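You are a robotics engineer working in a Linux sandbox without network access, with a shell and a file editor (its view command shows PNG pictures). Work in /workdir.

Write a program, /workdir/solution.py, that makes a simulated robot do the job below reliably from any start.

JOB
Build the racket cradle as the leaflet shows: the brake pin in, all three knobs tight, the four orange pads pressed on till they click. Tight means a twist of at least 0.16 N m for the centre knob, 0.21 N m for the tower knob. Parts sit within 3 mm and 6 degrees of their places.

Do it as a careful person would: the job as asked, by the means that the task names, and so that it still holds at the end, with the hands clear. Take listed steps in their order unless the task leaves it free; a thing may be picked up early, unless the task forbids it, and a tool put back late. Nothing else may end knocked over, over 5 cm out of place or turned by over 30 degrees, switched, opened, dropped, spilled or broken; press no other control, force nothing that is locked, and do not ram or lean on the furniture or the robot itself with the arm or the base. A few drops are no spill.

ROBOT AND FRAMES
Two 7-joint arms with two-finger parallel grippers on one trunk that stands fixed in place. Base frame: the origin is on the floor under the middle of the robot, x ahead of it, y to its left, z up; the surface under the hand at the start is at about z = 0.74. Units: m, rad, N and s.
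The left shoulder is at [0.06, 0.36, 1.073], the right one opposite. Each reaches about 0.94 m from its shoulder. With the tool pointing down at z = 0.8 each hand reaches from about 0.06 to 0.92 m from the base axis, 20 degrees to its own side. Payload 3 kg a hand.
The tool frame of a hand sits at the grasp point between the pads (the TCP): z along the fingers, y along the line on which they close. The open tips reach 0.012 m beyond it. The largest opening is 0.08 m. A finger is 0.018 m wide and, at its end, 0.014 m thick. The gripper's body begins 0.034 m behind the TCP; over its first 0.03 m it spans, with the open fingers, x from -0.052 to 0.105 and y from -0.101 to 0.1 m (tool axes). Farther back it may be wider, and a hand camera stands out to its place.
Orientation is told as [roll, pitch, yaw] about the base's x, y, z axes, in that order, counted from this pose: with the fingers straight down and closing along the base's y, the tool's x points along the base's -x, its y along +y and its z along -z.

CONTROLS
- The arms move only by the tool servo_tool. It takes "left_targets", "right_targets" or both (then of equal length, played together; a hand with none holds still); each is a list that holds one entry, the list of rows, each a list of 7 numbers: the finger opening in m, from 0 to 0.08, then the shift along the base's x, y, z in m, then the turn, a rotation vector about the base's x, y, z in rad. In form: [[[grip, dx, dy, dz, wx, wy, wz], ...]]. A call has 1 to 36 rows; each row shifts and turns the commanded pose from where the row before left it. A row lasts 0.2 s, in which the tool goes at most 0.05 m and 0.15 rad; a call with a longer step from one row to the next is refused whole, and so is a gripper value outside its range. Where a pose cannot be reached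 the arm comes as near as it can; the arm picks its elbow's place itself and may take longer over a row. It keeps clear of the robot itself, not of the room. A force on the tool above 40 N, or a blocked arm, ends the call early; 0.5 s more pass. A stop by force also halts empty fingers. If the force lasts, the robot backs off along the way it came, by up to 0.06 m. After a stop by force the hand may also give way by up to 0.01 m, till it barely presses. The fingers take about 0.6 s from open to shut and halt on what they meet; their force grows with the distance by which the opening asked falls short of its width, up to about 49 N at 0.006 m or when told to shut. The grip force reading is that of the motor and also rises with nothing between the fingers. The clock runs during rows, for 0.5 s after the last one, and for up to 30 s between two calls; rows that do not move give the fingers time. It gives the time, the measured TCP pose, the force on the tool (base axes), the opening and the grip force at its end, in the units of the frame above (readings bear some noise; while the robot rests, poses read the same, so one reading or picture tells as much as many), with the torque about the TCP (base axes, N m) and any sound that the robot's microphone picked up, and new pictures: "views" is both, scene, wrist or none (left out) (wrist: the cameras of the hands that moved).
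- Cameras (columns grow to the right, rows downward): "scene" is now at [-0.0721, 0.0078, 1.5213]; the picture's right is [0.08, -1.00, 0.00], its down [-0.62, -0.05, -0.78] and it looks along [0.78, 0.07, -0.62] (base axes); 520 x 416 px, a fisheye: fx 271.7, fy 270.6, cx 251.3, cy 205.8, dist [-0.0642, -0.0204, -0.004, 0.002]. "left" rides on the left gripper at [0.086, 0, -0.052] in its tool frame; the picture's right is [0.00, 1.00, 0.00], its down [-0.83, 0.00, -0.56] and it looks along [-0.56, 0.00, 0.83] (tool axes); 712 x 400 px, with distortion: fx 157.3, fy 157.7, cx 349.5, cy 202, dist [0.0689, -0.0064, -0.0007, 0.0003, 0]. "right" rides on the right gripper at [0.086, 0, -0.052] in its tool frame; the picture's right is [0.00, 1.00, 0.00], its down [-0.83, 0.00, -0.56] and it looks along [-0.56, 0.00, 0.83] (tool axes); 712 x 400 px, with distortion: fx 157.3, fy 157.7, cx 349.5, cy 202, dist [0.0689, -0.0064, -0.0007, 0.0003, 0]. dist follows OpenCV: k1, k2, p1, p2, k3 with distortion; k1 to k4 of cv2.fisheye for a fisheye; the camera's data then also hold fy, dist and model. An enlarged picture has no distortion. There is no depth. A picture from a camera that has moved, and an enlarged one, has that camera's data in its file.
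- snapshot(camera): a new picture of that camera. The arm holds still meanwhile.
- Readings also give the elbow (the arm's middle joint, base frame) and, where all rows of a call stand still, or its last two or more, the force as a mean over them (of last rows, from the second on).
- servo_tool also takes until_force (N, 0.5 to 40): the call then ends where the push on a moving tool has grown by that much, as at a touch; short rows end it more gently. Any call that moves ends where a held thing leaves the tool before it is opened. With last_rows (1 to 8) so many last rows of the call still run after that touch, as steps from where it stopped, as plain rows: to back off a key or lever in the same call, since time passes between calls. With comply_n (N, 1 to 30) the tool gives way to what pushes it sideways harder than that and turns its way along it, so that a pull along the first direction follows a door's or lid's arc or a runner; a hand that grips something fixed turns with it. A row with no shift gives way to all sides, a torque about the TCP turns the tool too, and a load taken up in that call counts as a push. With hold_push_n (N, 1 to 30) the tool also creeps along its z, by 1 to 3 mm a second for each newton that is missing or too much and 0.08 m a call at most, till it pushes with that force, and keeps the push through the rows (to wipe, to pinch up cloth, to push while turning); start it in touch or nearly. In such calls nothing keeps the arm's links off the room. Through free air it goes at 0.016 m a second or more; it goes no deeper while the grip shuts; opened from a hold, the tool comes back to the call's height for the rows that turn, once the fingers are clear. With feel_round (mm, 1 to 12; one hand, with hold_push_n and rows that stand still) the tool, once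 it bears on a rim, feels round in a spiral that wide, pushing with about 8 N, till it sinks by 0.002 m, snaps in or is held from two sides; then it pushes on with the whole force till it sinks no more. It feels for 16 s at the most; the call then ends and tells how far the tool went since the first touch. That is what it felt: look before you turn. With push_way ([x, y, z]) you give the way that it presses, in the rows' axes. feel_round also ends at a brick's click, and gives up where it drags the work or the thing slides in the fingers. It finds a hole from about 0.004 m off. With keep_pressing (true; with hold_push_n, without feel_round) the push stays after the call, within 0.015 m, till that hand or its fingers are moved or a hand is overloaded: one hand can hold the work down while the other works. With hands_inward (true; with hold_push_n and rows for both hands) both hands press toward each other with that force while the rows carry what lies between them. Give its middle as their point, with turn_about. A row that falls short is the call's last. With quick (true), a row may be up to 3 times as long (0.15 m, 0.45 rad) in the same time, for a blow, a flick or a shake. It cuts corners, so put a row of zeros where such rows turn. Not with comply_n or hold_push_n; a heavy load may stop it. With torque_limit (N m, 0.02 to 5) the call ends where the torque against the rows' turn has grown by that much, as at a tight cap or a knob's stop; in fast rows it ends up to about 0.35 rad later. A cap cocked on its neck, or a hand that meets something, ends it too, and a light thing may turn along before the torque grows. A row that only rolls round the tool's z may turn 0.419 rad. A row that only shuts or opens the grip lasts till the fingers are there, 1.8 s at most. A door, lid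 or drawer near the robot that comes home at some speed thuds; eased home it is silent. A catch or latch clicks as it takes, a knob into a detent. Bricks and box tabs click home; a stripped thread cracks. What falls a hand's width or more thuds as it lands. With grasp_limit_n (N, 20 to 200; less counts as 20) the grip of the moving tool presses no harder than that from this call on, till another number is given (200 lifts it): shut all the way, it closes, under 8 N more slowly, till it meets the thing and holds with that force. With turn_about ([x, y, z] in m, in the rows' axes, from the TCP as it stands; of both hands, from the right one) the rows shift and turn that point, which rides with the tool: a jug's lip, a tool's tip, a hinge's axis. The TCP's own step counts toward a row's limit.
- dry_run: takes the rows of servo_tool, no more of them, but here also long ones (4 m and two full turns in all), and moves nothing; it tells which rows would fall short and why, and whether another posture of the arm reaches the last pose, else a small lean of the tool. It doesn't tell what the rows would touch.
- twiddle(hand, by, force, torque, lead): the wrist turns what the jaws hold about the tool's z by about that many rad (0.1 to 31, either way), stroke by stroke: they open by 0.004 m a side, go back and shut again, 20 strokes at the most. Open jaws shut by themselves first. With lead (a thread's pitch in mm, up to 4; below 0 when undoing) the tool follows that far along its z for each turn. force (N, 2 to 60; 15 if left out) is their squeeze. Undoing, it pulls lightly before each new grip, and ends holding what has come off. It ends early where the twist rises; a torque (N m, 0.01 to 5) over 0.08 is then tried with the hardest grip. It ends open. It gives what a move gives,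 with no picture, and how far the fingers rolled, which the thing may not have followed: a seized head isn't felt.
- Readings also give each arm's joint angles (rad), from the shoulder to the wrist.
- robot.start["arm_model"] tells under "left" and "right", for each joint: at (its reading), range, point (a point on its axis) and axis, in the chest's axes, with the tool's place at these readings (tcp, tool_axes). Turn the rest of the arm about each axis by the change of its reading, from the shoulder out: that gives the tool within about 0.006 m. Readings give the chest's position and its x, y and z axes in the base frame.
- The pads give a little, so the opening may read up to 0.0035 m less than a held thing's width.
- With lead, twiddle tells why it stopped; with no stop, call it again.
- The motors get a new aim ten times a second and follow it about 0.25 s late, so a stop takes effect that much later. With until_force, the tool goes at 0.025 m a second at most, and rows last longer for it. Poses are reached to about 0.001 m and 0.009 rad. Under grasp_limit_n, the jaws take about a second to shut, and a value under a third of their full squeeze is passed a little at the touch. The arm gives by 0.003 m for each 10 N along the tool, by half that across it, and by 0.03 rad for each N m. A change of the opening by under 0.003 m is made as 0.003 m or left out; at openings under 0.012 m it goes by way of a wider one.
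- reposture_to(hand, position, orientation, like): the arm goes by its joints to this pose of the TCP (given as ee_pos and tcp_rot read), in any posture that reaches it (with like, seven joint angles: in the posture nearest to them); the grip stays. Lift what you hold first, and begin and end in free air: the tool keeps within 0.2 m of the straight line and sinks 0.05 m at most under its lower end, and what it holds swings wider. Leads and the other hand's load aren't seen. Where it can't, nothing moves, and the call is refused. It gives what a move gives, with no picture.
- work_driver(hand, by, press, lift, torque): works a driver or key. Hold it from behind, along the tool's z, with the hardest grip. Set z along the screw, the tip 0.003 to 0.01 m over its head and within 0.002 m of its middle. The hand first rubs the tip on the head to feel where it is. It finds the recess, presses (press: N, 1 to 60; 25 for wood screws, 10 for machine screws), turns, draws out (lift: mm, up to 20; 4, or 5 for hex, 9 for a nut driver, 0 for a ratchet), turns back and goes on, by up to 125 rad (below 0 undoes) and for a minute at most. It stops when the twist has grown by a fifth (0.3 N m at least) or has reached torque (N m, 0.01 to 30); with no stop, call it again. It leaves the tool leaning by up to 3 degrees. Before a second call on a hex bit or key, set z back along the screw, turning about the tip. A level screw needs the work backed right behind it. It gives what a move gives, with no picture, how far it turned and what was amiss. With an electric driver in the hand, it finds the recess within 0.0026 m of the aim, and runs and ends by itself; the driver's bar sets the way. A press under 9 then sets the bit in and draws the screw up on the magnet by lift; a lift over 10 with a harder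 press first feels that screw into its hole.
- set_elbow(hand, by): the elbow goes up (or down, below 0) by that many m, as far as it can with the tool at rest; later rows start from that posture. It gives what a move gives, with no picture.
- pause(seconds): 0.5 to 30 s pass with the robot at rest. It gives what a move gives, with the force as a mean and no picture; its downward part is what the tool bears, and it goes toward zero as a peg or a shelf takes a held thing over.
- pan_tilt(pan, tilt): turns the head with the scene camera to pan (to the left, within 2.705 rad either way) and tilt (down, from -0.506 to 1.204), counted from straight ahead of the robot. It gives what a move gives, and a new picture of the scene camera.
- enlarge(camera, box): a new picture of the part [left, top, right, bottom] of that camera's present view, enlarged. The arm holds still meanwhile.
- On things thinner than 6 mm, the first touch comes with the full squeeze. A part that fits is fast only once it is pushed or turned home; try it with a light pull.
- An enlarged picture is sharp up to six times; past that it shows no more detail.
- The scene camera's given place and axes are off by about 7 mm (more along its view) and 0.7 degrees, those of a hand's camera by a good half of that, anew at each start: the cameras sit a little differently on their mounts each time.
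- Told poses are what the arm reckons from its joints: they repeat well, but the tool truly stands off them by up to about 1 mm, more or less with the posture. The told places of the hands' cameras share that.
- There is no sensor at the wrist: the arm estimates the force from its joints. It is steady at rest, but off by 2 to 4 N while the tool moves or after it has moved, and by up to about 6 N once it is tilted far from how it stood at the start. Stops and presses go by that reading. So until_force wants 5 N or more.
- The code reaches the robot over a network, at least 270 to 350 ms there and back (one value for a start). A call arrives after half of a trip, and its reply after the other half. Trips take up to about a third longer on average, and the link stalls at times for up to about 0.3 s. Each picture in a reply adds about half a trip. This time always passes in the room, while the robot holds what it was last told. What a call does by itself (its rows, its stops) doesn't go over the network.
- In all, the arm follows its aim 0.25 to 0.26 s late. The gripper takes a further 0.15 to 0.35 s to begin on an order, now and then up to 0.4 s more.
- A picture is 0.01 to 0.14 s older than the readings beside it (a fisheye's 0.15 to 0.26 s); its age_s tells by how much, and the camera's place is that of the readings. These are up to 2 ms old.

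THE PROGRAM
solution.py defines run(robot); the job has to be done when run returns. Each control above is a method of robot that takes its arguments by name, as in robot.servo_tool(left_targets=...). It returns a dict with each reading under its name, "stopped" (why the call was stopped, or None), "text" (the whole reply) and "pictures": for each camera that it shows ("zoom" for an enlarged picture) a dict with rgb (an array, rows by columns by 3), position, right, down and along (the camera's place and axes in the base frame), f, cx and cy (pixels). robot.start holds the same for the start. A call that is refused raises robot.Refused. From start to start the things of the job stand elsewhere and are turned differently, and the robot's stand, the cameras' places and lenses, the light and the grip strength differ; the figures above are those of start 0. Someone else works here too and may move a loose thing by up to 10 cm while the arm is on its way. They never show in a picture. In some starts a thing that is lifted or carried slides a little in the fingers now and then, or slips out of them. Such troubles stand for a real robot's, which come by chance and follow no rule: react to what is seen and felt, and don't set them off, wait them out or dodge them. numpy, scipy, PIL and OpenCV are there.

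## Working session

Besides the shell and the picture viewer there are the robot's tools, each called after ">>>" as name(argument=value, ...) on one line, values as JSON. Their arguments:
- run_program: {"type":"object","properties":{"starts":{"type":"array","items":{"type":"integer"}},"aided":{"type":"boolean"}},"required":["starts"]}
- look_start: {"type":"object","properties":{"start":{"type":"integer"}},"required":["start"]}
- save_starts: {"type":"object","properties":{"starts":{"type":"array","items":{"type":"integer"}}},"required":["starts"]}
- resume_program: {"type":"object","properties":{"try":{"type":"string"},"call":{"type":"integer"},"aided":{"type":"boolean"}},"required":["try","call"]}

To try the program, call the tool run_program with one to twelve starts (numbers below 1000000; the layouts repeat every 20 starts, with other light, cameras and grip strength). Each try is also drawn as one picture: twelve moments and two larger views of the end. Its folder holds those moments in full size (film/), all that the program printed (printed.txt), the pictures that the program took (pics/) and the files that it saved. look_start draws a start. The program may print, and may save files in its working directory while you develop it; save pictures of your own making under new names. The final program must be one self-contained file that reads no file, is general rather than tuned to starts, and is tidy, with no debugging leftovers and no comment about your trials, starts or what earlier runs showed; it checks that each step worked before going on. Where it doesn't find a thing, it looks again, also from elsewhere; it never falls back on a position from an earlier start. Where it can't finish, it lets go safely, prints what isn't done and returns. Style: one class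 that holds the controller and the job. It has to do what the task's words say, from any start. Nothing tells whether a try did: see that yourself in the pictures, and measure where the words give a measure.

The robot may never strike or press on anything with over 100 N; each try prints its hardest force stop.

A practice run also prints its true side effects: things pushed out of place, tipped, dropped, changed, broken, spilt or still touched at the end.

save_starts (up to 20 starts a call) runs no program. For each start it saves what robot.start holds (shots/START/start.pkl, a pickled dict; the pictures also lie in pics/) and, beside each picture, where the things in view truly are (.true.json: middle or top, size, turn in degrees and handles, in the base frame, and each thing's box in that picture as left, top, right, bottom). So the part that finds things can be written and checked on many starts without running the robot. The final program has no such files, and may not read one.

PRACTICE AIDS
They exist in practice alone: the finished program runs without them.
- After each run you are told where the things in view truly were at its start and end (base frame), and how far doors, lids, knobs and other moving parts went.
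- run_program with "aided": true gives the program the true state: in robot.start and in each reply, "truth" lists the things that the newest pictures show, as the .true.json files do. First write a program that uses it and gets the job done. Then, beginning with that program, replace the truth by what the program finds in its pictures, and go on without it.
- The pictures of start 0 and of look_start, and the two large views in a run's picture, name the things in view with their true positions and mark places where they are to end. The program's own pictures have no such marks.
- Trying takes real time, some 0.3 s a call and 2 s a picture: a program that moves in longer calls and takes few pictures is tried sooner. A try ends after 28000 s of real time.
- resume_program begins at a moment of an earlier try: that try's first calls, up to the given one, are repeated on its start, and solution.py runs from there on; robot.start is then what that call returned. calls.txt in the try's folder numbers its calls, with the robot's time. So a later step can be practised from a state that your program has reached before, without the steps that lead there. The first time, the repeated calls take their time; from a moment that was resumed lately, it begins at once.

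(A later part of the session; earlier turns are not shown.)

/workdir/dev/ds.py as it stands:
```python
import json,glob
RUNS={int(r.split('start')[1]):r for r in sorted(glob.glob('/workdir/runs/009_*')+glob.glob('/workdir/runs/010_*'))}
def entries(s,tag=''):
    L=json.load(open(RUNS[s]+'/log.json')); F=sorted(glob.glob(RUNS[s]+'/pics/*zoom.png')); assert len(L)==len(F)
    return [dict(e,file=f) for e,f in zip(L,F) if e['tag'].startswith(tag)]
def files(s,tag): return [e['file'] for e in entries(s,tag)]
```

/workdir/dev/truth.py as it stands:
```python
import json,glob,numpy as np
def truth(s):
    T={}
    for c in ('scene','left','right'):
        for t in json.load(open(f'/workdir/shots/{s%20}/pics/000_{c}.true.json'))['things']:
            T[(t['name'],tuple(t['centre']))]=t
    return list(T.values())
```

View /tmp/a.png

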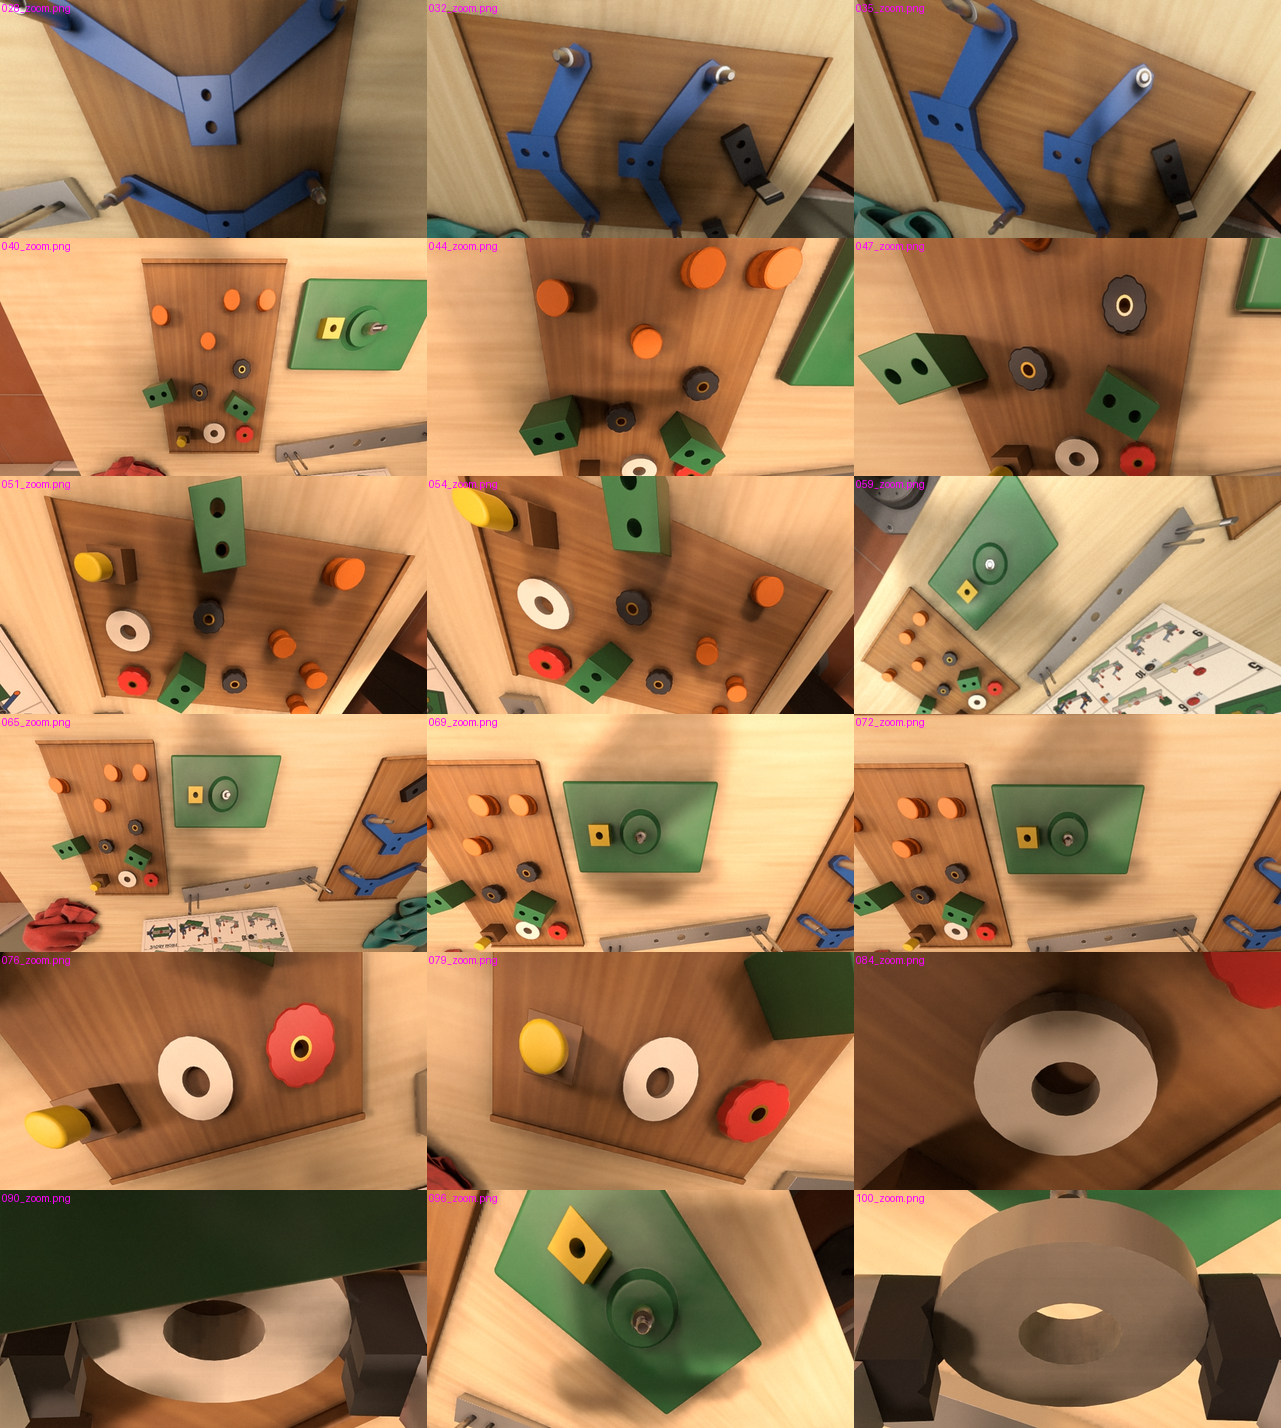

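```bash
cd /workdir && python dev/mk.py stop=0 && cat src/d_finding.py && sed -n 1,200p src/c_edges.py
```

```text
built 2545 lines {'stop': '0'}
# ---------------------------------------------------------------------------------- finding things

TABLE_TINT = np.array([0.13, 0.27])
TABLE_WIDTH = 1330.0
FAR = 1100.0


def within(view, bounds):
    """Tells which pixels look at the part of the table between two corners."""
    grid = np.stack(np.meshgrid(np.arange(0, view.size[0], 4), np.arange(0, view.size[1], 4)), -1)
    ground = on_level(view, grid, TABLE + 10)[..., :2]
    mask = ((ground > bounds[0]) & (ground < bounds[1])).all(-1).astype(np.uint8)
    return cv2.resize(mask, tuple(view.size), interpolation=cv2.INTER_NEAREST) > 0


def tints(rgb):
    """log(red / green) and log(green / blue) of each pixel, and its lightness."""
    level = np.log(cv2.GaussianBlur(rgb.astype(np.float32), (0, 0), 1.0) + 6)
    return level[..., :2] - level[..., 1:], level[..., 1]


def bare_table(view, bounds, things):
    """Tells which pixels look at the table within the bounds, well clear of all known things."""
    bare = within(view, bounds).astype(np.uint8)
    for thing in (*view.screens, *things):
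        outline(view, thing, bare, 0)
    return cv2.erode(bare, np.ones((11, 11))) > 0


def table_tint(view, bounds, things):
    """The tint of the bare table in this camera, against which all colours are told."""
    usable = bare_table(view, bounds + [[20], [-20]], things) & (view.rgb.max(2) < 248) & (view.rgb[..., 1] > 90)
    values = tints(view.rgb)[0][usable][::5]
    tint = np.percentile(values, 40, axis=0) if len(values) > 100 else TABLE_TINT
    for width in (0.1, 0.07, 0.05, 0.04):
        near = values[norm(values - tint) < width]
        tint = np.median(near, 0) if len(near) > 30 else tint
    return tint


def cleaned(mask, speck, gap):
    """The mask without its specks and with its gaps filled, up to these sizes in pixels."""
    mask = cv2.morphologyEx(mask, cv2.MORPH_OPEN, np.ones((speck, speck)))
    return cv2.morphologyEx(mask, cv2.MORPH_CLOSE, np.ones((gap, gap)))


def without_holes(mask):
    outlines, family = cv2.findContours(mask.astype(np.uint8), cv2.RETR_CCOMP, cv2.CHAIN_APPROX_SIMPLE)
    holes = [hole for hole, parent in zip(outlines, family[0, :, 3] if outlines else [])
             if parent >= 0 and cv2.contourArea(hole) < 0.4 * cv2.contourArea(outlines[parent])]
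    return cv2.drawContours(mask.astype(np.uint8), holes, -1, 1, -1) > 0


def colour_masks(view, tint):
    values, light = tints(view.rgb)
    red, yellow = values[..., 0] - tint[0], values[..., 1] - tint[1]
    light = light - np.percentile(light[::4, ::4], 80)
    blown = view.rgb[..., 1] > 248
    glare = blown & (view.rgb[..., 2] < 238)
    plain = (red + yellow < -0.11) & (yellow < -0.06) & (yellow > -0.4) & (red > -0.22) & ~glare
    green = (red < -0.17 - 0.2 * np.maximum(yellow - 0.4, 0)) & (yellow > -0.13)
    black = plain & (light < -0.2) | (light < -1.5) & (np.abs(red) < 0.17) & (np.abs(yellow) < 0.33)
    return {'green': green,
            'blue': (yellow < -0.36) & (red < 0),
            'yellow': (yellow > 0.22) & (red < 0.1 + 0.05 * yellow) & ~green,
            'orange': (red > 0.27) & (red + yellow > 0.68) & (red < 0.45 + 0.4 * yellow) & (light > -2),
            'red': without_holes((red > 0.5) & (red > 0.45 + 0.4 * yellow)),
            'wood': (red > 0.11) & (red < 0.36) & (yellow > 0.05) & (yellow < 0.55),
            'room': (red > -0.17) & (red < 0.075) & (np.abs(yellow) < 0.085) | glare,
            'black': without_holes(black), 'white': without_holes(plain & (light > -0.8)),
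            'grey': plain & ~blown, 'metal': plain, 'paper': plain & ~blown & (light > -0.8),
            'vague': plain | (light < -1.2)}


def outline(view, thing, canvas, value, colour=None, origin=(0, 0), scale=1.0):
    """Paints the thing's solids, or those of one colour, as the view shows them."""
    for solid in thing.shape.solids:
        if colour in (None, solid.colour):
            corners = apply(thing.pose, solid.corners)
            if ((corners - view.pose[:3, 3]) @ view.pose[:3, 2]).max() > 5:
                pixels = np.clip((project(view, corners) - origin) * scale, -4000, 4000)
                cv2.fillConvexPoly(canvas, cv2.convexHull((pixels * 8).astype(np.int32)), value, cv2.LINE_8, 3)
    return canvas


def plan_view(view, corners, cell):
    """A camera at the view's place that looks straight down on the table between two corners."""
    plan = Record(pose=frame(view.pose[:3, 3], np.diag([1.0, -1, -1])), f=(view.pose[2, 3] - TABLE) / cell, axis=0)
    pixels = project(plan, np.c_[corners, [TABLE, TABLE]])
    plan.axis, plan.size = -pixels.min(0), np.ptp(pixels, axis=0).astype(int)
    plan.source = project(view, on_level(plan, np.dstack(np.meshgrid(*map(np.arange, plan.size))), TABLE))
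    return plan


def floor_at(point, things):
    """The height of the table, tray or base plate under a point."""
    height = TABLE
    for thing in things:
        if thing.kind in ('base', *TRAYS):
            plate = thing.shape.solids[0].corners.max(0)
            if (np.abs(apply(inverse(thing.pose), point)[:2]) < plate[:2]).all():
                height = max(height, thing.pose[2, 3] + plate[2])
    return height


def resting(shape, axes, spot, things):
    """The pose in which a shape with these axes rests with its middle over the spot."""
    place = np.r_[spot[:2], 0] - axes @ shape.middle
    place[2] = floor_at(np.r_[spot[:2], TABLE], things) - (shape.corners @ axes[2]).min()
    return frame(place, axes)


def grounded(thing, things):
    """The thing's pose, put exactly on its floor if it is nearly there."""
    gap = min(corner[2] - floor_at(corner, things) for corner in apply(thing.pose, thing.shape.corners))
    return shifted(thing.pose, -gap * UP * (abs(gap) < 2.5))


def resting_on_sight(view, shape, axes, pixel, things):
    pose = resting(shape, axes, on_level(view, pixel, TABLE + 20), things)
    for _ in range(2):
        pose = resting(shape, axes, on_level(view, pixel, apply(pose, shape.middle)[2]), things)
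    return pose


def rest_axes(shape, step):
    for index, (rest, period) in enumerate(shape.rests):
        for yaw in np.arange(0, max(period, 1e-3) - 1e-6, step):
            yield index, rot(0, 0, yaw) @ rest


def outline_guesses(view, kind, patch, evidence, things):
    """Slides the outline of every resting pose over a patch of pixels, and rates the best overlap of each."""
    shape = SHAPES[kind]
    colours = sorted({solid.colour for solid in shape.solids}, key=lambda colour: colour != shape.colour)
    ground = on_level(view, patch, TABLE)
    spot = np.median(ground, 0)
    cell = min(shape.radius / 22, 1.2 if kind == 'pin' else 5)
    room = 1.5 * shape.radius * np.array([[-1], [1]])
    plan = plan_view(view, np.percentile(ground[:, :2], (1, 99), axis=0) + room, cell)
    window = np.dstack([cv2.remap(evidence(colour), plan.source.astype(np.float32), None, cv2.INTER_LINEAR)
                        for colour in colours])
    guesses = []
    for rest, axes in rest_axes(shape, 0.175 if kind == 'pin' else np.clip(9 / shape.radius, 0.06, 0.26)):
        thing = thing_of(kind, resting_on_sight(plan, shape, axes, project(plan, spot), things))
        pixels = project(plan, apply(thing.pose, shape.corners))
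        corner = pixels.min(0)
        label = np.zeros(np.minimum(np.ptp(pixels, axis=0) + 2, plan.size).astype(int)[::-1], np.uint8)
        for index, colour in enumerate(colours, 1):
            outline(plan, thing, label, index, colour, corner)
        stamp = np.dstack([label == index + 1 for index in range(len(colours))]).astype(np.float32)
        _, match, _, at = cv2.minMaxLoc(cv2.matchTemplate(window, stamp, cv2.TM_CCORR))
        if match > 0.12 * (label == 1).sum():
            thing.pose = resting_on_sight(plan, shape, axes, project(plan, centre(thing)) + at - corner, things)
            thing.rest, thing.score = rest, match
            guesses.append(thing)
    return guesses


def agreement(view, thing, things):
    """The share of a thing's edges that the picture bears out; a part that hardly shows gets little."""
    found, expected = edge_support(view, thing, things, max(1.2, 0.3 / pixel_size(view, centre(thing))))
    if thing.kind not in FIXTURES and not thing.carrier:
        expected = max(expected, 0.6 * len(facing_edges(thing.shape, apply(inverse(thing.pose), view.pose[:3, 3]))))
    return found / (expected + 6)


def colour_share(view, thing, things):
    area = outline(view, thing, np.zeros(view.size[::-1] // 2, np.uint8), 1, thing.shape.colour, scale=0.5)
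    for other in (*view.screens, *things):
        if other is not thing and other.kind not in FIXTURES and centre(other)[2] > centre(thing)[2]:
            outline(view, other, area, 0, scale=0.5)
    filled = view.masks[thing.shape.colour][::2, ::2][:area.shape[0], :area.shape[1]][area > 0]
    return filled.sum() / (len(filled) + 1)


def clash(thing, things):
    """The share of a loose part's surface that lies well inside other things."""
    points = apply(thing.pose, thing.shape.skin[::3])
    buried = np.zeros(len(points), bool)
    for other in things if thing.kind in PARTS and not thing.carrier else []:
        near = norm(centre(other) - centre(thing)) < other.shape.radius + thing.shape.radius
        if near and other is not thing and other.kind not in TRAYS:
            buried |= inside(other.shape.solids, apply(inverse(other.pose), points), -2.5)
    return buried.mean()


def rate(views, thing, things):
    """Rates a pose by its edges, by the colour within its outline and by the room that it has."""
    thing.score = np.mean([agreement(view, thing, things) * min(1.0, 0.25 + colour_share(view, thing, things))
                           for view in views]) * (1 - min(0.6, 2 * clash(thing, things)))
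    return thing.score


def shown_share(view, thing, things):
    facing = facing_edges(thing.shape, apply(inverse(thing.pose), view.pose[:3, 3]))
    return len(visible_edges(view, thing, things)) / (len(facing) + 1)


def settle(views, thing, things, doubt=3.0):
    """Fits a thing as it rests and, if it is loose, as leaning too; keeps the clearly better fit."""
    reaches = reaches_for(views[0], thing, doubt)
    height, tilt = (0.01, 1e-4) if thing.kind in FIXTURES else (0.1 if len(views) == 1 else 0.6, 0.002)
    refine(views, thing, [2 * doubt, 2 * doubt, height, tilt, tilt, 0.3], reaches, things)
    if rate(views, thing, things) > 0.2 and thing.kind not in FIXTURES:
        free, others = copied(thing), [other for other in things if other is not thing]
        refine(views, free, [5, 5, 4, 0.25, 0.25, 0.3], reaches, others)
        sunk = TABLE - apply(free.pose, free.shape.corners)[:, 2].min()
        if rate(views, free, others) > thing.score + 0.04 and sunk < 3:
            thing.pose, thing.score = free.pose, free.score
    return thing.score


def hole_contrast(view, thing, z):
    """How much darker the middle of a round part's end face at height z is than the face around it."""
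    outward = thing.pose[:3, 2] * np.sign(z - thing.shape.middle[2])
    if unit(view.pose[:3, 3] - apply(thing.pose, (0, 0, z))) @ outward < 0.12:
        return None
    spots = [project(view, apply(thing.pose, np.c_[circle(radius, count=12), np.full(12, z)])) for radius in (1.8, 7)]
    inner, outer = (sample(view.tones[..., 0], spot[None]) for spot in spots)
    return 1 - np.median(inner) / np.median(outer)


def find_hole_end(views, pad):
    """Turns a pad's pose end for end if the views show its hole at the top, or none at the bottom."""
    doubts = [side * (contrast - 0.08) for view in views for side, z in ((-1, 0), (1, 2 * pad.shape.middle[2]))
              if (contrast := hole_contrast(view, pad, z)) is not None]
    if sum(doubts) > 0:
        pad.pose = pad.pose @ turned(np.eye(4), (HALF_TURN, 0, 0), pad.shape.middle)


def best_fit(view, guesses, things):
    """Of the guesses with the best outlines, refines those whose edges agree most and returns the best."""
    for thing in guesses:
        thing.score *= 1 - min(0.5, clash(thing, things))
    guesses = sorted(guesses, key=lambda thing: -thing.score)
    first = {thing.rest: thing for thing in guesses[::-1] if thing.score > 0.6 * guesses[0].score}
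    guesses = [thing for thing in guesses[:24] if thing.score > 0.8 * guesses[0].score]
    rough = {}
    for thing in guesses:
        found, expected = edge_support(view, thing, things, max(1.5, 1.0 / pixel_size(view, centre(thing))))
        rough[id(thing)] = found / (expected + 6) + 0.5 * thing.score / guesses[0].score
    finalists = {id(thing): thing for thing in (*sorted(guesses, key=lambda t: -rough[id(t)])[:4], *first.values())}
    doubt = np.clip(0.08 * guesses[0].shape.radius, 3, 10)
    return max(finalists.values(), key=lambda thing: settle([view], thing, things, doubt))


def detect(view, kind, things, bounds, least=0.42):
    """Finds the things of a kind that the view shows within the bounds, apart from those already known."""
    shape, found = SHAPES[kind], []
    taken = np.zeros(view.size[::-1], np.uint8)
    for thing in (*view.screens, *things):
        if thing.kind == 'base' and shape.colour != 'green':
            outline(view, thing, outline(view, thing, taken, 1, 'yellow'), 1, 'metal')
        elif thing.kind not in TRAYS:
            outline(view, thing, taken, 1)
    allowed = within(view, bounds)
    spent = ~allowed

    def evidence(colour):
        against = -1.0 * view.masks['room'] if kind in FIXTURES else np.where(view.masks['vague'], -0.25, -1.0)
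        weight = (0.5, -0.1) if colour == 'metal' else (np.where(patch | (colour != shape.colour), 1.0, 0.4), against)
        return np.where(covered, 0, np.where(view.masks[colour] & allowed, *weight)).astype(np.float32)

    for _ in range(2 * shape.count + 4):
        covered = cv2.dilate(taken, np.ones((3, 3))) > 0
        mask = (view.masks[shape.colour] & ~covered & ~spent).astype(np.uint8)
        count, labels, stats, middles = cv2.connectedComponentsWithStats(cleaned(mask, 3, 5))
        ground = on_level(view, middles[1:], TABLE + 15) if count > 1 else []
        sizes = [area * pixel_size(view, spot) ** 2 * (sight(view, middle) @ view.pose[:3, 2]) / shape.area
                 for area, spot, middle in zip(stats[1:, 4], ground, middles[1:])]
        fitting = [index for index, size in enumerate(sizes, 1) if 0.15 < size < 7 and stats[index, 4] > 20]
        if not fitting or len(found) > shape.count:
            break
        index = min(fitting, key=lambda i: abs(np.log(sizes[i - 1])))
        patch = labels == index
        guesses = outline_guesses(view, kind, np.argwhere(patch)[::3, ::-1], evidence, things)
        best = best_fit(view, guesses, [*things, *found]) if guesses else None
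        if best and best.score > least:
            found.append(best)
            taken |= cv2.dilate(outline(view, best, np.zeros_like(taken), 1), np.ones((3, 3)))
        if not best or best.score <= least or sizes[index - 1] < 1.3:
            spent |= patch
    return sorted(found, key=lambda thing: -thing.score)


def detect_on(shelf, view, kind, things):
    """Finds the things of a kind that have come to rest on a mounted bar or arm, by taking its top for the table."""
    def sunk(thing, by):
        return copied(thing, pose=shifted(thing.pose, -by * UP))

    rise = apply(shelf.pose, shelf.shape.solids[0].corners)[:, 2].max() - TABLE
    lowered = copied(sunk(view, rise), screens=[sunk(screen, rise) for screen in view.screens])
    above = [sunk(thing, rise) for thing in things if thing.kind in PARTS and thing.pose[2, 3] > shelf.pose[2, 3] + 5]
    corners, top = apply(shelf.pose, shelf.shape.corners)[:, :2], widened(height_map([shelf]), 4)
    found = detect(lowered, kind, above, np.array([corners.min(0) - 30, corners.max(0) + 30]), 0.5)
    return [sunk(thing, -rise) for thing in found if under(top, centre(thing)[None])[0] > TABLE]


def fit_held(view, part, tool, things):
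    """The pose in which a held part appears, or None; it may have slid downward or swung between the pads."""
    line, pivot = tool[:3, 1], tool[:3, 3]
    down, due = downward(line), len(visible_edges(view, part))
    trials = [(0.04 * bool(sink) + 0.07 * bool(turn), sink, turn)
              for sink in (0, 3, 6, 10, 15, -3, -6) for turn in (0, 1e-3, 0.12, -0.12, 0.27, -0.27)]
    best, best_score = None, 0.3
    for handicap, sink, turn in sorted(trials):
        trial = copied(part, pose=shifted(turned(part.pose, turn * line, pivot), sink * down))
        doubt = [2, 0.02 if part.kind in SOFT else 0.5, 2, 0.003, 0.1 if turn else 0.003, 0.006]
        refine([view], trial, doubt, reaches_for(view, trial, 2.2 if handicap else 1.5), things, tool[:3, :3], pivot)
        found, expected = edge_support(view, trial, things, max(1.2, 0.3 / pixel_size(view, centre(trial))))
        score = found / (max(expected, 0.9 * due) + 6) - handicap
        if score > best_score:
            best, best_score = trial.pose, score
        if best_score > 0.62:
            break
    return best


def find_leaflet(view, things, bounds):
    """Finds the leaflet by its foot: the straight near edge of a patch of paper with print on it."""
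    free = bare_table(view, bounds, things)
    paper = view.masks['paper'] & free
    marks = (cv2.morphologyEx(tints(view.rgb)[1], cv2.MORPH_BLACKHAT, np.ones((9, 9))) > 0.08) & free
    marks &= cv2.dilate(paper.astype(np.uint8), np.ones((5, 5))) > 0
    printed = cv2.morphologyEx(marks.astype(np.uint8), cv2.MORPH_CLOSE, np.ones((35, 35)))
    mask = cv2.erode(printed, np.ones((9, 9))) | (paper & cv2.dilate(printed, np.ones((41, 41))))
    found = []
    for patch in cv2.findContours(cleaned(mask, 5, 9), cv2.RETR_EXTERNAL, cv2.CHAIN_APPROX_NONE)[0]:
        ground = on_level(view, patch[:, 0], TABLE)
        turns = [ground @ rot(0, 0, yaw) for yaw in np.arange(-40, 41) / 80]
        feet = [points[points[:, 0] < points[:, 0].min() + 12] for points in turns]
        best = int(np.argmax([np.exp((foot[:, 0].min() - foot[:, 0]) / 12).sum() for foot in feet]))
        axes, foot = rot(0, 0, (best - 40) / 80), feet[best]
        found.append(thing_of('leaflet', frame(axes @ (foot.min(0) + foot.max(0)) / 2, axes)))
        found[-1].score = 1 - abs(np.ptp(foot[:, 1]) / np.ptp(SHAPES['leaflet'].corners[:, 1]) - 1)
    return sorted([thing for thing in found if thing.score > 0.5], key=lambda thing: -thing.score)


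def table_bounds(views, base):
    """The table's near right and far left corner, from the place and the length of its front edge."""
    xs, ys = np.arange(centre(base)[0] - 50, 100, -3.0), centre(base)[1] + np.arange(-1000, 1001, 10.0)
    cells = np.stack(np.meshgrid(xs, ys, TABLE, indexing='ij'), -1)[:, :, 0]
    drop = np.zeros((len(xs) - 8, len(ys)))
    for view in views:
        pixels = project(view, cells)
        light = np.log(sample(view.tones[..., 1], pixels))
        drop = np.maximum(drop, (light[:-8] - light[8:]) * in_picture(view, pixels[8:]))
    strength = np.percentile(drop[:, 50:140], 30, axis=1)
    rows = np.flatnonzero(strength >= 0.7 * strength.max())
    row = int(np.median(rows[rows < rows[0] + 10]))
    edge = cv2.morphologyEx((drop[row] > 0.3 * strength[row]).astype(np.uint8), cv2.MORPH_CLOSE, np.ones((25, 1)))
    gaps = np.r_[0, np.flatnonzero(edge == 0), len(ys) - 1]
    right, left = ys[gaps[gaps < 100].max()] + 5, ys[gaps[gaps > 100].min()] - 5
    return np.array([(xs[row + 4], right), (FAR, np.clip(right + TABLE_WIDTH, left - 30, left + 120))])


# ------------------------------------------------------------------------------------ edge fitting

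def view_of(picture, told, mount):
    """A picture with its camera's told pose, corrected by the error found for the camera's mount."""
    rgb = np.asarray(picture['rgb'])
    tones = cv2.GaussianBlur(np.sqrt(rgb.astype(np.float32) + 4), (0, 0), 0.8)
    grain = float(np.median(norm(tones[::3, 1::3][:, :-1] - tones[::3, ::3][:, :tones[:, 1::3].shape[1] - 1])))
    return Record(rgb=rgb, tones=tones, faint=max(0.1, 2.2 * grain), told=told, pose=told @ mount, screens=[],
                  f=picture['f'], axis=np.array([picture['cx'], picture['cy']]), size=np.array(rgb.shape[1::-1]))


def project(view, points):
    local = (points - view.pose[:3, 3]) @ view.pose[:3, :3]
    return local[..., :2] / np.maximum(local[..., 2:], 5) * view.f + view.axis


def in_picture(view, pixels, border=0):
    return ((pixels >= border) & (pixels < view.size - border)).all(-1)


def sight(view, pixels):
    """The directions in which the pixels look."""
    flat = (np.asarray(pixels, float) - view.axis) / view.f
    return unit(np.concatenate([flat, np.ones(flat.shape[:-1] + (1,))], -1) @ view.pose[:3, :3].T)


def on_level(view, pixels, z):
    """Where the pixels' lines of sight meet the level plane at height z."""
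    way = sight(view, pixels)
    return view.pose[:3, 3] + way * ((z - view.pose[2, 3]) / np.minimum(way[..., 2:], -0.05))


def pixel_size(view, point):
    return norm(point - view.pose[:3, 3]) * (unit(point - view.pose[:3, 3]) @ view.pose[:3, 2]) / view.f


def facing_edges(shape, eye):
    """The edge samples of a shape that show from a point in its own frame."""
    edges = shape.edges
    way = unit(eye - edges[:, :3])
    one, other = (way * edges[:, 6:9]).sum(1), (way * edges[:, 9:12]).sum(1)
    edges = edges[np.where(edges[:, 12] > 0, one * other < 0, np.maximum(one, other) > 0.1)]
    return edges[~hidden(shape.solids, edges[:, :3], eye)]


def visible_edges(view, thing, screens=()):
    """The edge samples of a thing that show in the view, in the thing's own frame."""
    eye = view.pose[:3, 3]
    edges = facing_edges(thing.shape, apply(inverse(thing.pose), eye))
    edges = edges[in_picture(view, project(view, apply(thing.pose, edges[:, :3])), 4)]
    for screen in (*view.screens, *screens):
        to_thing, to_screen = centre(thing) - eye, centre(screen) - eye
        spread = thing.shape.radius / norm(to_thing) + screen.shape.radius / norm(to_screen)
        if screen is not thing and len(edges) and norm(unit(to_thing) - unit(to_screen)) < 1.3 * spread:
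            back = inverse(screen.pose)
            edges = edges[~hidden(screen.shape.solids, apply(back @ thing.pose, edges[:, :3]), apply(back, eye))]
    return edges


def sample(image, pixels):
    return cv2.remap(image, pixels.astype(np.float32), None, cv2.INTER_LINEAR, borderMode=cv2.BORDER_REPLICATE)


def projected_edges(view, pose, edges):
    """Edge samples as points in the room and as pixels, with the picture's directions along and across them."""
    points = apply(pose, edges[:, :3])
    pixels = project(view, points)
    along = unit(project(view, points + 0.1 * edges[:, 3:6] @ pose[:3, :3].T) - pixels)
    return points, pixels, along, along[:, ::-1] * (-1, 1)


def match_edges(view, pose, edges, reach):
    """Looks across each edge sample for the picture's edge, up to reach pixels away."""
    points, pixels, along, across = projected_edges(view, pose, edges)
    steps = np.arange(-reach - 1, reach + 1.01, 0.5)
    lines = pixels[:, None] + steps[:, None] * across[:, None]
    rows = [sample(view.tones, lines + side * along[:, None]) for side in (-1.5, 0, 1.5)]
    mean = sum(rows) / 3
    slope = norm(mean[:, 2:] - mean[:, :-2])
    peak = (slope[:, 1:-1] > slope[:, :-2]) & (slope[:, 1:-1] >= slope[:, 2:])
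    strength = np.maximum(slope[:, 1:-1] - norm(rows[2] - rows[0])[:, 2:-2] * 0.6, 0) * peak
    steps = steps[2:-2]
    best = (np.minimum(strength, 1.2) * np.exp(-(steps / reach) ** 2)).argmax(1)
    before, at, after = (slope[np.arange(len(best)), best + i] for i in range(3))
    miss = steps[best] + np.clip(0.25 * (before - after) / np.minimum(before - 2 * at + after, -1e-6), -0.5, 0.5)
    weight = np.clip(strength[np.arange(len(best)), best] / view.faint - 0.5, 0, 2) / 2
    return Record(points=points, pixels=pixels, across=across, miss=miss, weight=weight)


def edge_support(view, thing, screens=(), slack=1.2):
    """How many of a thing's edge samples the picture bears out, and how many should show."""
    edges = visible_edges(view, thing, screens)
    if len(edges) < 8:
        return 0.0, max(len(edges), 1)
    match = match_edges(view, thing.pose, edges, round(2 * slack))
    return float((np.minimum(2 * match.weight, 1) * np.exp(-(match.miss / slack) ** 2 / 2)).sum()), len(edges)


def pull(view, match, about, reach):
    """Weighted equations that move a thing's edges onto those of the picture: a shift and a turn about a point."""
    axes = view.pose[:3, :3]
    depth = (match.points - view.pose[:3, 3]) @ axes[:, 2]
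    flat = (match.pixels - view.axis) / view.f
    slope = np.c_[match.across, -(match.across * flat).sum(1)] @ axes.T * (view.f / depth)[:, None]
    weight = match.weight / (1 + (match.miss / max(0.5, reach / 3)) ** 2)
    weight = np.sqrt(weight * 60 / (60 + weight.sum())) / max(0.4, reach / 4)
    return np.c_[slope, cross(match.points - about, slope)] * weight[:, None], match.miss * weight


def refine(views, thing, doubt, reaches, screens=(), axes=np.eye(3), pivot=None):
    """Fits a thing's pose to the edges in the views.

    doubt holds how far the present pose may be off: three shifts and three turns about the pivot, along the given axes.
    """
    prior = np.kron(np.eye(2), axes.T) / np.array(doubt, float)[:, None]
    moved = np.zeros(6)
    for index, reach in enumerate(reaches):
        if index % 3 == 0:
            samples = [(view, visible_edges(view, thing, screens)) for view in views]
        about = centre(thing) if pivot is None else pivot
        parts = [pull(view, match_edges(view, thing.pose, edges, reach), about, reach)
                 for view, edges in samples if len(edges)]
        step = np.linalg.lstsq(np.vstack([prior] + [a for a, _ in parts]),
                               np.concatenate([-prior @ moved] + [b for _, b in parts]), rcond=None)[0]
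        thing.pose = shifted(turned(thing.pose, step[3:], about), step[:3])
        moved += step


def slide(view, thing, span, screens=()):
    """Shifts a thing on the level, by up to span mm, to where its edges meet most of the picture's."""
    edges = visible_edges(view, thing, screens)
    if len(edges) < 8:
        return
    points, _, _, across = projected_edges(view, thing.pose, edges[::len(edges) // 250 + 1])
    ticks = np.linspace(-span, span, 25)
    shifts = np.stack(np.meshgrid(ticks, ticks, 0), -1).reshape(-1, 3)
    gap = np.clip(span / 16 / pixel_size(view, centre(thing)), 1, 12)
    soft, pixels = cv2.GaussianBlur(view.tones, (0, 0), 0.6 * gap), project(view, points + shifts[:, None])
    steps = [norm(sample(soft, pixels + gap * way) - sample(soft, pixels - gap * way))
             for way in (across, across[:, ::-1] * (-1, 1))]
    thing.pose = shifted(thing.pose, shifts[np.sqrt(np.clip(steps[0] - 0.7 * steps[1], 0, 1.5)).sum(1).argmax()])


def reaches_for(view, thing, doubt):
    """Search widths in pixels that narrow down from a doubt in mm."""
    widest = np.clip(doubt / pixel_size(view, centre(thing)), 3, 24)
    return [int(round(reach)) for reach in np.geomspace(widest, 2, 6)]


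def sighting(view, thing, things):
    """The picture's edges that belong to a thing, found while the camera's pose is still uncertain; or None."""
    seen, others = copied(thing), [other for other in things if other is not thing]
    slide(view, seen, 16, others)
    refine([view], seen, [3, 3, 4, 0.02, 0.02, 0.05], reaches_for(view, seen, 2.5), others)
    edges = visible_edges(view, seen, others)
    if len(edges) < 40 or edge_support(view, seen, others)[0] < 0.55 * len(edges):
        return None
    match = match_edges(view, seen.pose, edges, 2)
    return Record(view=view, thing=thing, spots=edges[:, :3], across=match.across, weight=match.weight,
                  found=match.pixels + match.miss[:, None] * match.across)


def fit_mount(sightings, things, mount):
    """Fits the camera's place on its hand, and the level places of the things, to sightings from all round."""
    doubt = np.r_[[5] * 3, [0.006] * 3, [30, 30, 0.05, 1e-3, 1e-3, 1] * len(things)]
    moved = np.r_[mount[:3, 3], rotvec(mount[:3, :3]), np.zeros(6 * len(things))]
    for reach in (60, 30, 15, 8, 5, 4, 4):
        rows, misses = [np.diag(1 / doubt)], [-moved / doubt]
        for seen in sightings:
            view, first = seen.view, 6 + 6 * [thing is seen.thing for thing in things].index(True)
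            view.pose = view.told @ mount
            seen.points = apply(seen.thing.pose, seen.spots)
            seen.pixels = project(view, seen.points)
            seen.miss = ((seen.found - seen.pixels) * seen.across).sum(1)
            slopes, miss = pull(view, seen, centre(seen.thing), reach)
            row = np.zeros((len(miss), len(doubt)))
            row[:, first:first + 6] = slopes
            row[:, :6] = -pull(view, seen, view.pose[:3, 3], reach)[0] @ np.kron(np.eye(2), view.pose[:3, :3])
            rows.append(row * max(1, reach / 4))
            misses.append(miss * max(1, reach / 4))
        step = np.linalg.lstsq(np.vstack(rows), np.concatenate(misses), rcond=None)[0]
        moved += step
        mount = mount @ frame(step[:3], rot(*step[3:6]))
        for thing, part in zip(things, step[6:].reshape(-1, 6)):
            thing.pose = shifted(turned(thing.pose, part[3:], centre(thing)), part[:3])
    return mount
```

>>> run_program(starts=[129])

```text
start 129: the program ran to its end; ended at 116 s after 56 calls; force stops 0; side effects: none; picture: runs/043_start129/film.png
truly, at the start (base frame, m): cradle base middle [0.518, 0.03, 0.78], turned -90.0 degrees; thrust ring middle [0.702, -0.205, 0.752], turned 90.0 degrees; turntable bar middle [0.728, 0.119, 0.79], turned -80.0 degrees; brake pin middle [0.702, -0.27, 0.776], turned 90.0 degrees; tower block middle [0.638, -0.157, 0.773], turned 60.0 degrees; shoulder arm middle [0.711, 0.449, 0.776], turned 2.0 degrees; head support middle [0.488, 0.554, 0.775], turned -53.0 degrees; tower block middle [0.614, -0.302, 0.773], turned 106.0 degrees; shoulder arm middle [0.596, 0.445, 0.776], turned 2.0 degrees; head support middle [0.5, 0.426, 0.775], turned -48.0 degrees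; centre knob middle [0.702, -0.14, 0.757], turned 90.0 degrees; tower knob middle [0.576, -0.156, 0.757], turned -35.0 degrees; shoulder pad middle [0.483, -0.127, 0.761], turned 90.0 degrees; shoulder pad middle [0.483, -0.179, 0.761], turned 90.0 degrees; tower knob middle [0.616, -0.233, 0.757], turned 102.0 degrees; shoulder pad middle [0.534, -0.215, 0.761], turned -89.0 degrees
truly, at the end (base frame, m): cradle base middle [0.518, 0.03, 0.78], turned -90.0 degrees; thrust ring middle [0.702, -0.205, 0.752], turned 90.0 degrees; turntable bar middle [0.728, 0.119, 0.79], turned -80.0 degrees; brake pin middle [0.702, -0.27, 0.776], turned 90.0 degrees; tower block middle [0.638, -0.157, 0.773], turned 60.0 degrees; shoulder arm middle [0.711, 0.449, 0.776], turned 2.0 degrees; head support middle [0.488, 0.554, 0.775], turned -53.0 degrees; tower block middle [0.614, -0.302, 0.773], turned 106.0 degrees; shoulder arm middle [0.596, 0.445, 0.776], turned 2.0 degrees; head support middle [0.5, 0.426, 0.775], turned -48.0 degrees; centre knob middle [0.702, -0.14, 0.757], turned 90.0 degrees; tower knob middle [0.576, -0.156, 0.757], turned -35.0 degrees; shoulder pad middle [0.483, -0.127, 0.761], turned 90.0 degrees; shoulder pad middle [0.483, -0.179, 0.761], turned 90.0 degrees; tower knob middle [0.616, -0.233, 0.757], turned 102.0 degrees; shoulder pad middle [0.534, -0.215, 0.761], turned -89.0 degrees
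Broke off: dev stop.
Not done: ring, bar, pin, centre knob, block, block, arm, arm, support, support, tower knob, tower knob, pad, pad, pad, pad.
calls 56 clock 116 cpu 22 MB 189
```

```bash
cd /workdir && cp dev/final_v042.py solution.py && grep -n "found\|mount \|bounds" runs/043_start129/log.txt | cut -c1-160; cat dev/t8.py; cat dev/show.py
```

```text
64:mount left [-0.43  0.82 -2.21] [-5.7  1.8 -2.5] [0.15289497 0.3035946 ]
65:mount right [-1.44 -0.34 -2.17] [10.1  0.3  1.2] [0.27699137 0.34586668]
66:bounds [[394.0, -544.0], [1100.0, 786.0]]
67:  found base(522.0 31.0 740.0 | yaw -89.8 lean 0.0) s0.72
68:  found left tray(615.2 444.8 740.0 | yaw 2.1 lean 0.0) s0.78
69:  found right tray(600.7 -204.4 740.0 | yaw -0.0 lean 0.0) s0.56
70:  found arm(626.5 445.1 747.8 | yaw 2.1 lean 0.0) s0.80
71:  found arm(741.5 449.3 747.8 | yaw 2.1 lean 0.0) s0.73
72:  found support(513.3 410.0 748.1 | yaw -48.2 lean 0.0) s0.79
73:  found support(498.3 535.7 740.0 | yaw -53.4 lean 0.0) s0.40
74:  found block(613.7 -302.1 747.9 | yaw 105.5 lean 0.0) s0.84
75:  found block(638.3 -156.9 747.8 | yaw 59.2 lean 0.0) s0.78
76:  found centre knob(702.2 -139.3 747.9 | yaw 0.5 lean 0.0) s0.83
77:  found pad(533.6 -214.7 748.0 | yaw 3.1 lean 0.0) s0.84
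78:  found pad(482.7 -178.4 748.0 | yaw 14.9 lean 0.0) s0.80
79:  found pad(500.7 -287.5 748.0 | yaw 0.2 lean 0.0) s0.76
80:  found tower knob(616.4 -232.2 747.9 | yaw 13.3 lean 0.0) s0.81
81:  found tower knob(576.1 -154.7 748.0 | yaw 10.3 lean 0.0) s0.79
82:  found ring(702.1 -204.5 748.1 | yaw -1.0 lean 0.0) s0.82
83:  found pin(701.6 -269.5 748.0 | yaw 20.7 lean 0.0) s0.81
84:  found bar(727.2 118.9 739.1 | yaw 100.1 lean 0.2) s0.80
85:  found leaflet(833.2 19.9 740.0 | yaw 7.2 lean 0.0) s0.97
95:> mount ring base(517.6 30.4 740.0 | yaw -90.5 lean 0.0) s0.72 (0.0 0.0 40.0 | yaw 0.0 lean 0.0)
from vis import *
import pickle
FX=pickle.load(open('fixtures.pkl','rb')); M=pickle.load(open('mounts.pkl','rb'))
ims=[]
hand=sys.argv[1]; tag=sys.argv[2]; n=int(sys.argv[3]) if len(sys.argv)>3 else 0
for s in sorted(RUNS):
    E=[e for e in entries(s,tag) if e['hand']==hand]
    if len(E)<=n or (s,hand) not in M: continue
    B,T,tint=FX[s]; T=[thing_of(*t) for t in T]; t0=time.time()
    v=prep(E[n],tint[hand=='left'],M[s,hand][0] if tag!='survey tray' else np.eye(4))
    for t in T:
        if t.kind in TRAYS+('base',): refine([v],t,[10,10,.4,.003,.003,.05],reaches_for(v,t,10),T)
    P=[]
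    for least in (.62,.35):
      for k in ('arm','block','centre knob','pad','tower knob','support','ring','pin'):
        if sum(t.kind==k for t in P)<SHAPES[k].count and (least>.5 or (k in('arm','support'))==(hand=='left')): P+=detect(v,k,T+P,B,least)
    tr=[t for t in truth(s) if t['name'] in NAME]; out=[]
    for t in P:
        d=[norm(np.array(q['centre'])*1e3-centre(t)) for q in tr if NAME[q['name']]==t.kind]
        out.append('%s%s%d'%('' if d and min(d)<14 else '!',t.kind[:3],t.score*100))
    miss=[NAME[q['name']] for q in tr if in_picture(v,project(v,np.array(q['centre'])*1e3),12) and NAME[q['name']] not in('bar','base') and not any(t.kind==NAME[q['name']] and norm(np.array(q['centre'])*1e3-centre(t))<14 for t in P)]
    print(s,' '.join(out),'MISS',miss,'%.1fs'%(time.time()-t0))
    ims.append(overlay(v,T+P,1,True)[:,100:612])
grid(ims,'/tmp/a.png',3,1)
"""show.py run n1 n2 ... [raw] : overlays of the program's belief after each of these pictures -> /tmp/a.png"""
import sys,pickle
exec(open('/workdir/dev/vis.py').read())
def shot(run,n):
    d=glob.glob('/workdir/runs/'+run)[0]; S=pickle.load(open(d+'/shots.pkl','rb')); F=sorted(glob.glob(d+'/pics/*zoom.png'),key=lambda f:int(f.split('/')[-1].split('_')[0]))
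    F=F[len(F)-len(S):] if len(F)>len(S) else F
    e=S[n]; v=view_of(picture(F[n]),e['told'],e['mount']) if 'told' in e else view_of(picture(F[n]),e['mount']); v.e=e; v.masks=colour_masks(v,e['tint'])
    v.screens=[Record(kind='hand',shape=hand_shape(e['width']),pose=e['tool'])]
    v.things=[]
    for k,p,s,c in e['things']:
        t=thing_of(k,p); t.score=s; t.carrier=c or None; v.things.append(t)
    v.held=[thing_of(k,p) for k,p in e['held']]
    return v
if __name__=='__main__':
    run=sys.argv[1]; ims=[]; ns=[a for a in sys.argv[2:] if a[0].isdigit()]
    ns=[i for a in ns for i in (range(int(a.split('-')[0]),int(a.split('-')[1])+1) if '-' in a else [int(a)])]
    for n in ns:
        v=shot(run,n); im=overlay(v,[] if 'raw' in sys.argv else v.things+v.held,scale=2 if len(ns)==1 else 1,label='label' in sys.argv)
        for c,w in (((0,0,0),3),((255,255,255),1)): cv2.putText(im,'%d %s'%(n,v.e['tag']),(4,14),0,.5,c,w)
        ims.append(im)
    grid(ims,'/tmp/a.png',cols=1 if len(ns)==1 else 2 if len(ns)<7 else 3,scale=1 if len(ns)<7 else .7)
```

```bash
cd /workdir && export OMP_NUM_THREADS=1 OPENBLAS_NUM_THREADS=1 && cat dev/vis.py | head -40; grep -n "picture" runs/043_start129/log.txt | cut -c1-100; for d in runs/0[2-4]*_start*; do [ -f $d/log.txt ] && n=$(grep -c "^ *found" $d/log.txt) && [ $n -gt 0 ] && [ $n -ne 20 ] && echo "$d $n $(grep '^ *found' $d/log.txt | sed 's/^ *found //; s/(.*//' | sort | uniq -c | awk '{c=$1; $1=""; printf "%s:%s,", $0, c}')"; done; ls runs/0[2-4]*_start*/log.txt | wc -l
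```

```text
"""offline helpers: loads src pieces, data set views, truth things, overlays"""
import sys,glob,json,time
sys.path.insert(0,'/workdir/dev')
exec(compile(''.join(open(f).read() for f in sorted(glob.glob('/workdir/src/*.py'))),'/workdir/build.py','exec'))
open('/workdir/build.py','w').write(''.join(open(f).read() for f in sorted(glob.glob('/workdir/src/*.py'))))
from ds import *
from truth import truth
NAME={'cradle base':'base','thrust ring':'ring','turntable bar':'bar','brake pin':'pin','tower block':'block','shoulder arm':'arm','head support':'support','centre knob':'centre knob','tower knob':'tower knob','shoulder pad':'pad'}
def picture(f):
    j=json.load(open(f.replace('.png','.json'))); j['rgb']=np.ascontiguousarray(cv2.imread(f)[:,:,::-1]); return j
_view_of=view_of
def view_of(p,m,m2=None):
    if m2 is not None: return _view_of(p,m,m2)
    return _view_of(p,frame(np.array(p['position'])*1000,Rotation.from_matrix(np.array([p['right'],p['down'],p['along']]).T).as_matrix()),m)
def load(e,mount=np.eye(4)):
    v=view_of(picture(e['file']),mount); v.e=e; return v
def true_things(s,flat=True):
    out=[]
    for t in truth(s):
        if t['name'] not in NAME or (flat and t['tilt']>1): continue
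        k=NAME[t['name']]; R=rot(0,0,np.radians(t['yaw'])); c=np.array(t['centre'])*1e3; p=c-R@SHAPES[k].middle
        p[2]=740 if p[2]<744 else 748
        th=thing_of(k,frame(p,R)); th.true=t; out.append(th)
    return out
def overlay(v,things,scale=1,label=False,gamma=.75):
    im=np.ascontiguousarray(cv2.resize((255*(v.rgb/255)**gamma).astype(np.uint8),None,fx=scale,fy=scale,interpolation=cv2.INTER_CUBIC)[:,:,::-1])
    for t in things:
        E=visible_edges(v,t,things)
        if not len(E): continue
        m=match_edges(v,t.pose,E,2)
        for u,w,d in zip(m.pixels,m.weight,m.miss):
            cv2.circle(im,tuple(int(x) for x in ((u+.5)*scale-.5)*16),14,(255,255,0) if w>.2 and abs(d)<1.2 else (255,0,255),-1,cv2.LINE_AA,4)
        if label:
            u=project(v,centre(t))*scale; cv2.putText(im,t.kind[:7]+(' %.2f'%t.score if hasattr(t,'score') else ''),(int(u[0])+8,int(u[1])),0,.42,(0,0,0),3); cv2.putText(im,t.kind[:7]+(' %.2f'%t.score if hasattr(t,'score') else ''),(int(u[0])+8,int(u[1])),0,.42,(255,255,255),1)
    return im
def grid(ims,out,cols=2,scale=1):
    ims=list(ims); h=max(i.shape[0] for i in ims); w=max(i.shape[1] for i in ims)
    ims=[cv2.copyMakeBorder(i,0,h-i.shape[0],0,w-i.shape[1],0) for i in ims]
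    while len(ims)%cols: ims.append(ims[0]*0)
    cv2.imwrite(out,cv2.resize(np.vstack([np.hstack(ims[i:i+cols]) for i in range(0,len(ims),cols)]),None,fx=scale,fy=scale,interpolation=cv2.INTER_AREA))
3:#3 picture 0 survey/survey
7:#7 picture 1 survey/survey
16:  #10 picture 2 survey/survey/find_rear
20:  #13 picture 3 survey/survey/calibrate
24:  #16 picture 4 survey/survey/calibrate
26:  #19 picture 5 survey/survey/calibrate
28:  #22 picture 6 survey/survey/calibrate
30:  #25 picture 7 survey/survey/calibrate
32:  #28 picture 8 survey/survey/calibrate
41:  #32 picture 9 survey/survey/calibrate
45:  #35 picture 10 survey/survey/calibrate
47:  #38 picture 11 survey/survey/calibrate
49:  #41 picture 12 survey/survey/calibrate
51:  #44 picture 13 survey/survey/calibrate
58:  #48 picture 14 survey/survey/find_rear
62:  #52 picture 15 survey/survey/find_rear
90:    #55 picture 16 place_base/find_cradle
runs/024_start1 19  arm:2, bar:1, base:1, block:2, centre knob:1, leaflet:1, left tray:1, pad:3, pin:1, right tray:1, ring:1, support:2, tower knob:2,
runs/024_start13 16  arm:2, bar:1, base:1, block:2, centre knob:1, leaflet:1, left tray:1, pin:1, right tray:1, ring:1, support:2, tower knob:2,
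runs/024_start14 19  arm:2, bar:1, base:1, block:2, centre knob:1, leaflet:1, left tray:1, pad:3, pin:1, right tray:1, ring:1, support:2, tower knob:2,
runs/024_start17 19  arm:2, bar:1, base:1, block:2, centre knob:1, leaflet:1, left tray:1, pad:3, pin:1, right tray:1, ring:1, support:2, tower knob:2,
runs/025_start13 16  arm:2, bar:1, base:1, block:2, centre knob:1, leaflet:1, left tray:1, pin:1, right tray:1, ring:1, support:2, tower knob:2,
runs/025_start14 19  arm:2, bar:1, base:1, block:2, centre knob:1, leaflet:1, left tray:1, pad:3, pin:1, right tray:1, ring:1, support:2, tower knob:2,
runs/027_start1 19  arm:2, bar:1, base:1, block:2, centre knob:1, leaflet:1, left tray:1, pad:3, pin:1, right tray:1, ring:1, support:2, tower knob:2,
runs/027_start13 16  arm:2, bar:1, base:1, block:2, centre knob:1, leaflet:1, left tray:1, pin:1, right tray:1, ring:1, support:2, tower knob:2,
runs/027_start17 19  arm:2, bar:1, base:1, block:2, centre knob:1, leaflet:1, left tray:1, pad:3, pin:1, right tray:1, ring:1, support:2, tower knob:2,
runs/028_start13 16  arm:2, bar:1, base:1, block:2, centre knob:1, leaflet:1, left tray:1, pin:1, right tray:1, ring:1, support:2, tower knob:2,
runs/029_start23 19  arm:2, bar:1, base:1, block:2, centre knob:1, leaflet:1, left tray:1, pad:3, pin:1, right tray:1, ring:1, support:2, tower knob:2,
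runs/029_start35 17  arm:2, bar:1, base:1, block:2, centre knob:1, leaflet:1, left tray:1, pad:2, pin:1, right tray:1, support:2, tower knob:2,
runs/033_start23 19  arm:2, bar:1, base:1, block:2, centre knob:1, leaflet:1, left tray:1, pad:3, pin:1, right tray:1, ring:1, support:2, tower knob:2,
runs/033_start56 19  arm:2, bar:1, base:1, block:2, centre knob:1, leaflet:1, left tray:1, pad:3, pin:1, right tray:1, ring:1, support:2, tower knob:2,
runs/034_start78 19  arm:2, bar:1, base:1, block:2, centre knob:1, leaflet:1, left tray:1, pad:3, pin:1, right tray:1, ring:1, support:2, tower knob:2,
runs/035_start78 19  arm:2, bar:1, base:1, block:2, centre knob:1, leaflet:1, left tray:1, pad:3, pin:1, right tray:1, ring:1, support:2, tower knob:2,
runs/035_start96 19  arm:2, bar:1, base:1, block:2, centre knob:1, leaflet:1, left tray:1, pad:3, pin:1, right tray:1, ring:1, support:2, tower knob:2,
runs/041_start113 19  arm:2, bar:1, base:1, block:2, centre knob:1, leaflet:1, left tray:1, pad:4, pin:1, right tray:1, ring:1, support:2, tower knob:1,
runs/041_start116 19  arm:2, bar:1, base:1, block:2, centre knob:1, leaflet:1, left tray:1, pad:3, pin:1, right tray:1, ring:1, support:2, tower knob:2,
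runs/041_start121 19  arm:2, bar:1, base:1, block:2, centre knob:1, leaflet:1, left tray:1, pad:3, pin:1, right tray:1, ring:1, support:2, tower knob:2,
runs/041_start67 19  arm:2, bar:1, base:1, block:2, centre knob:1, leaflet:1, left tray:1, pad:4, pin:1, right tray:1, ring:1, support:2, tower knob:1,
runs/043_start129 19  arm:2, bar:1, base:1, block:2, centre knob:1, leaflet:1, left tray:1, pad:3, pin:1, right tray:1, ring:1, support:2, tower knob:2,
102
```

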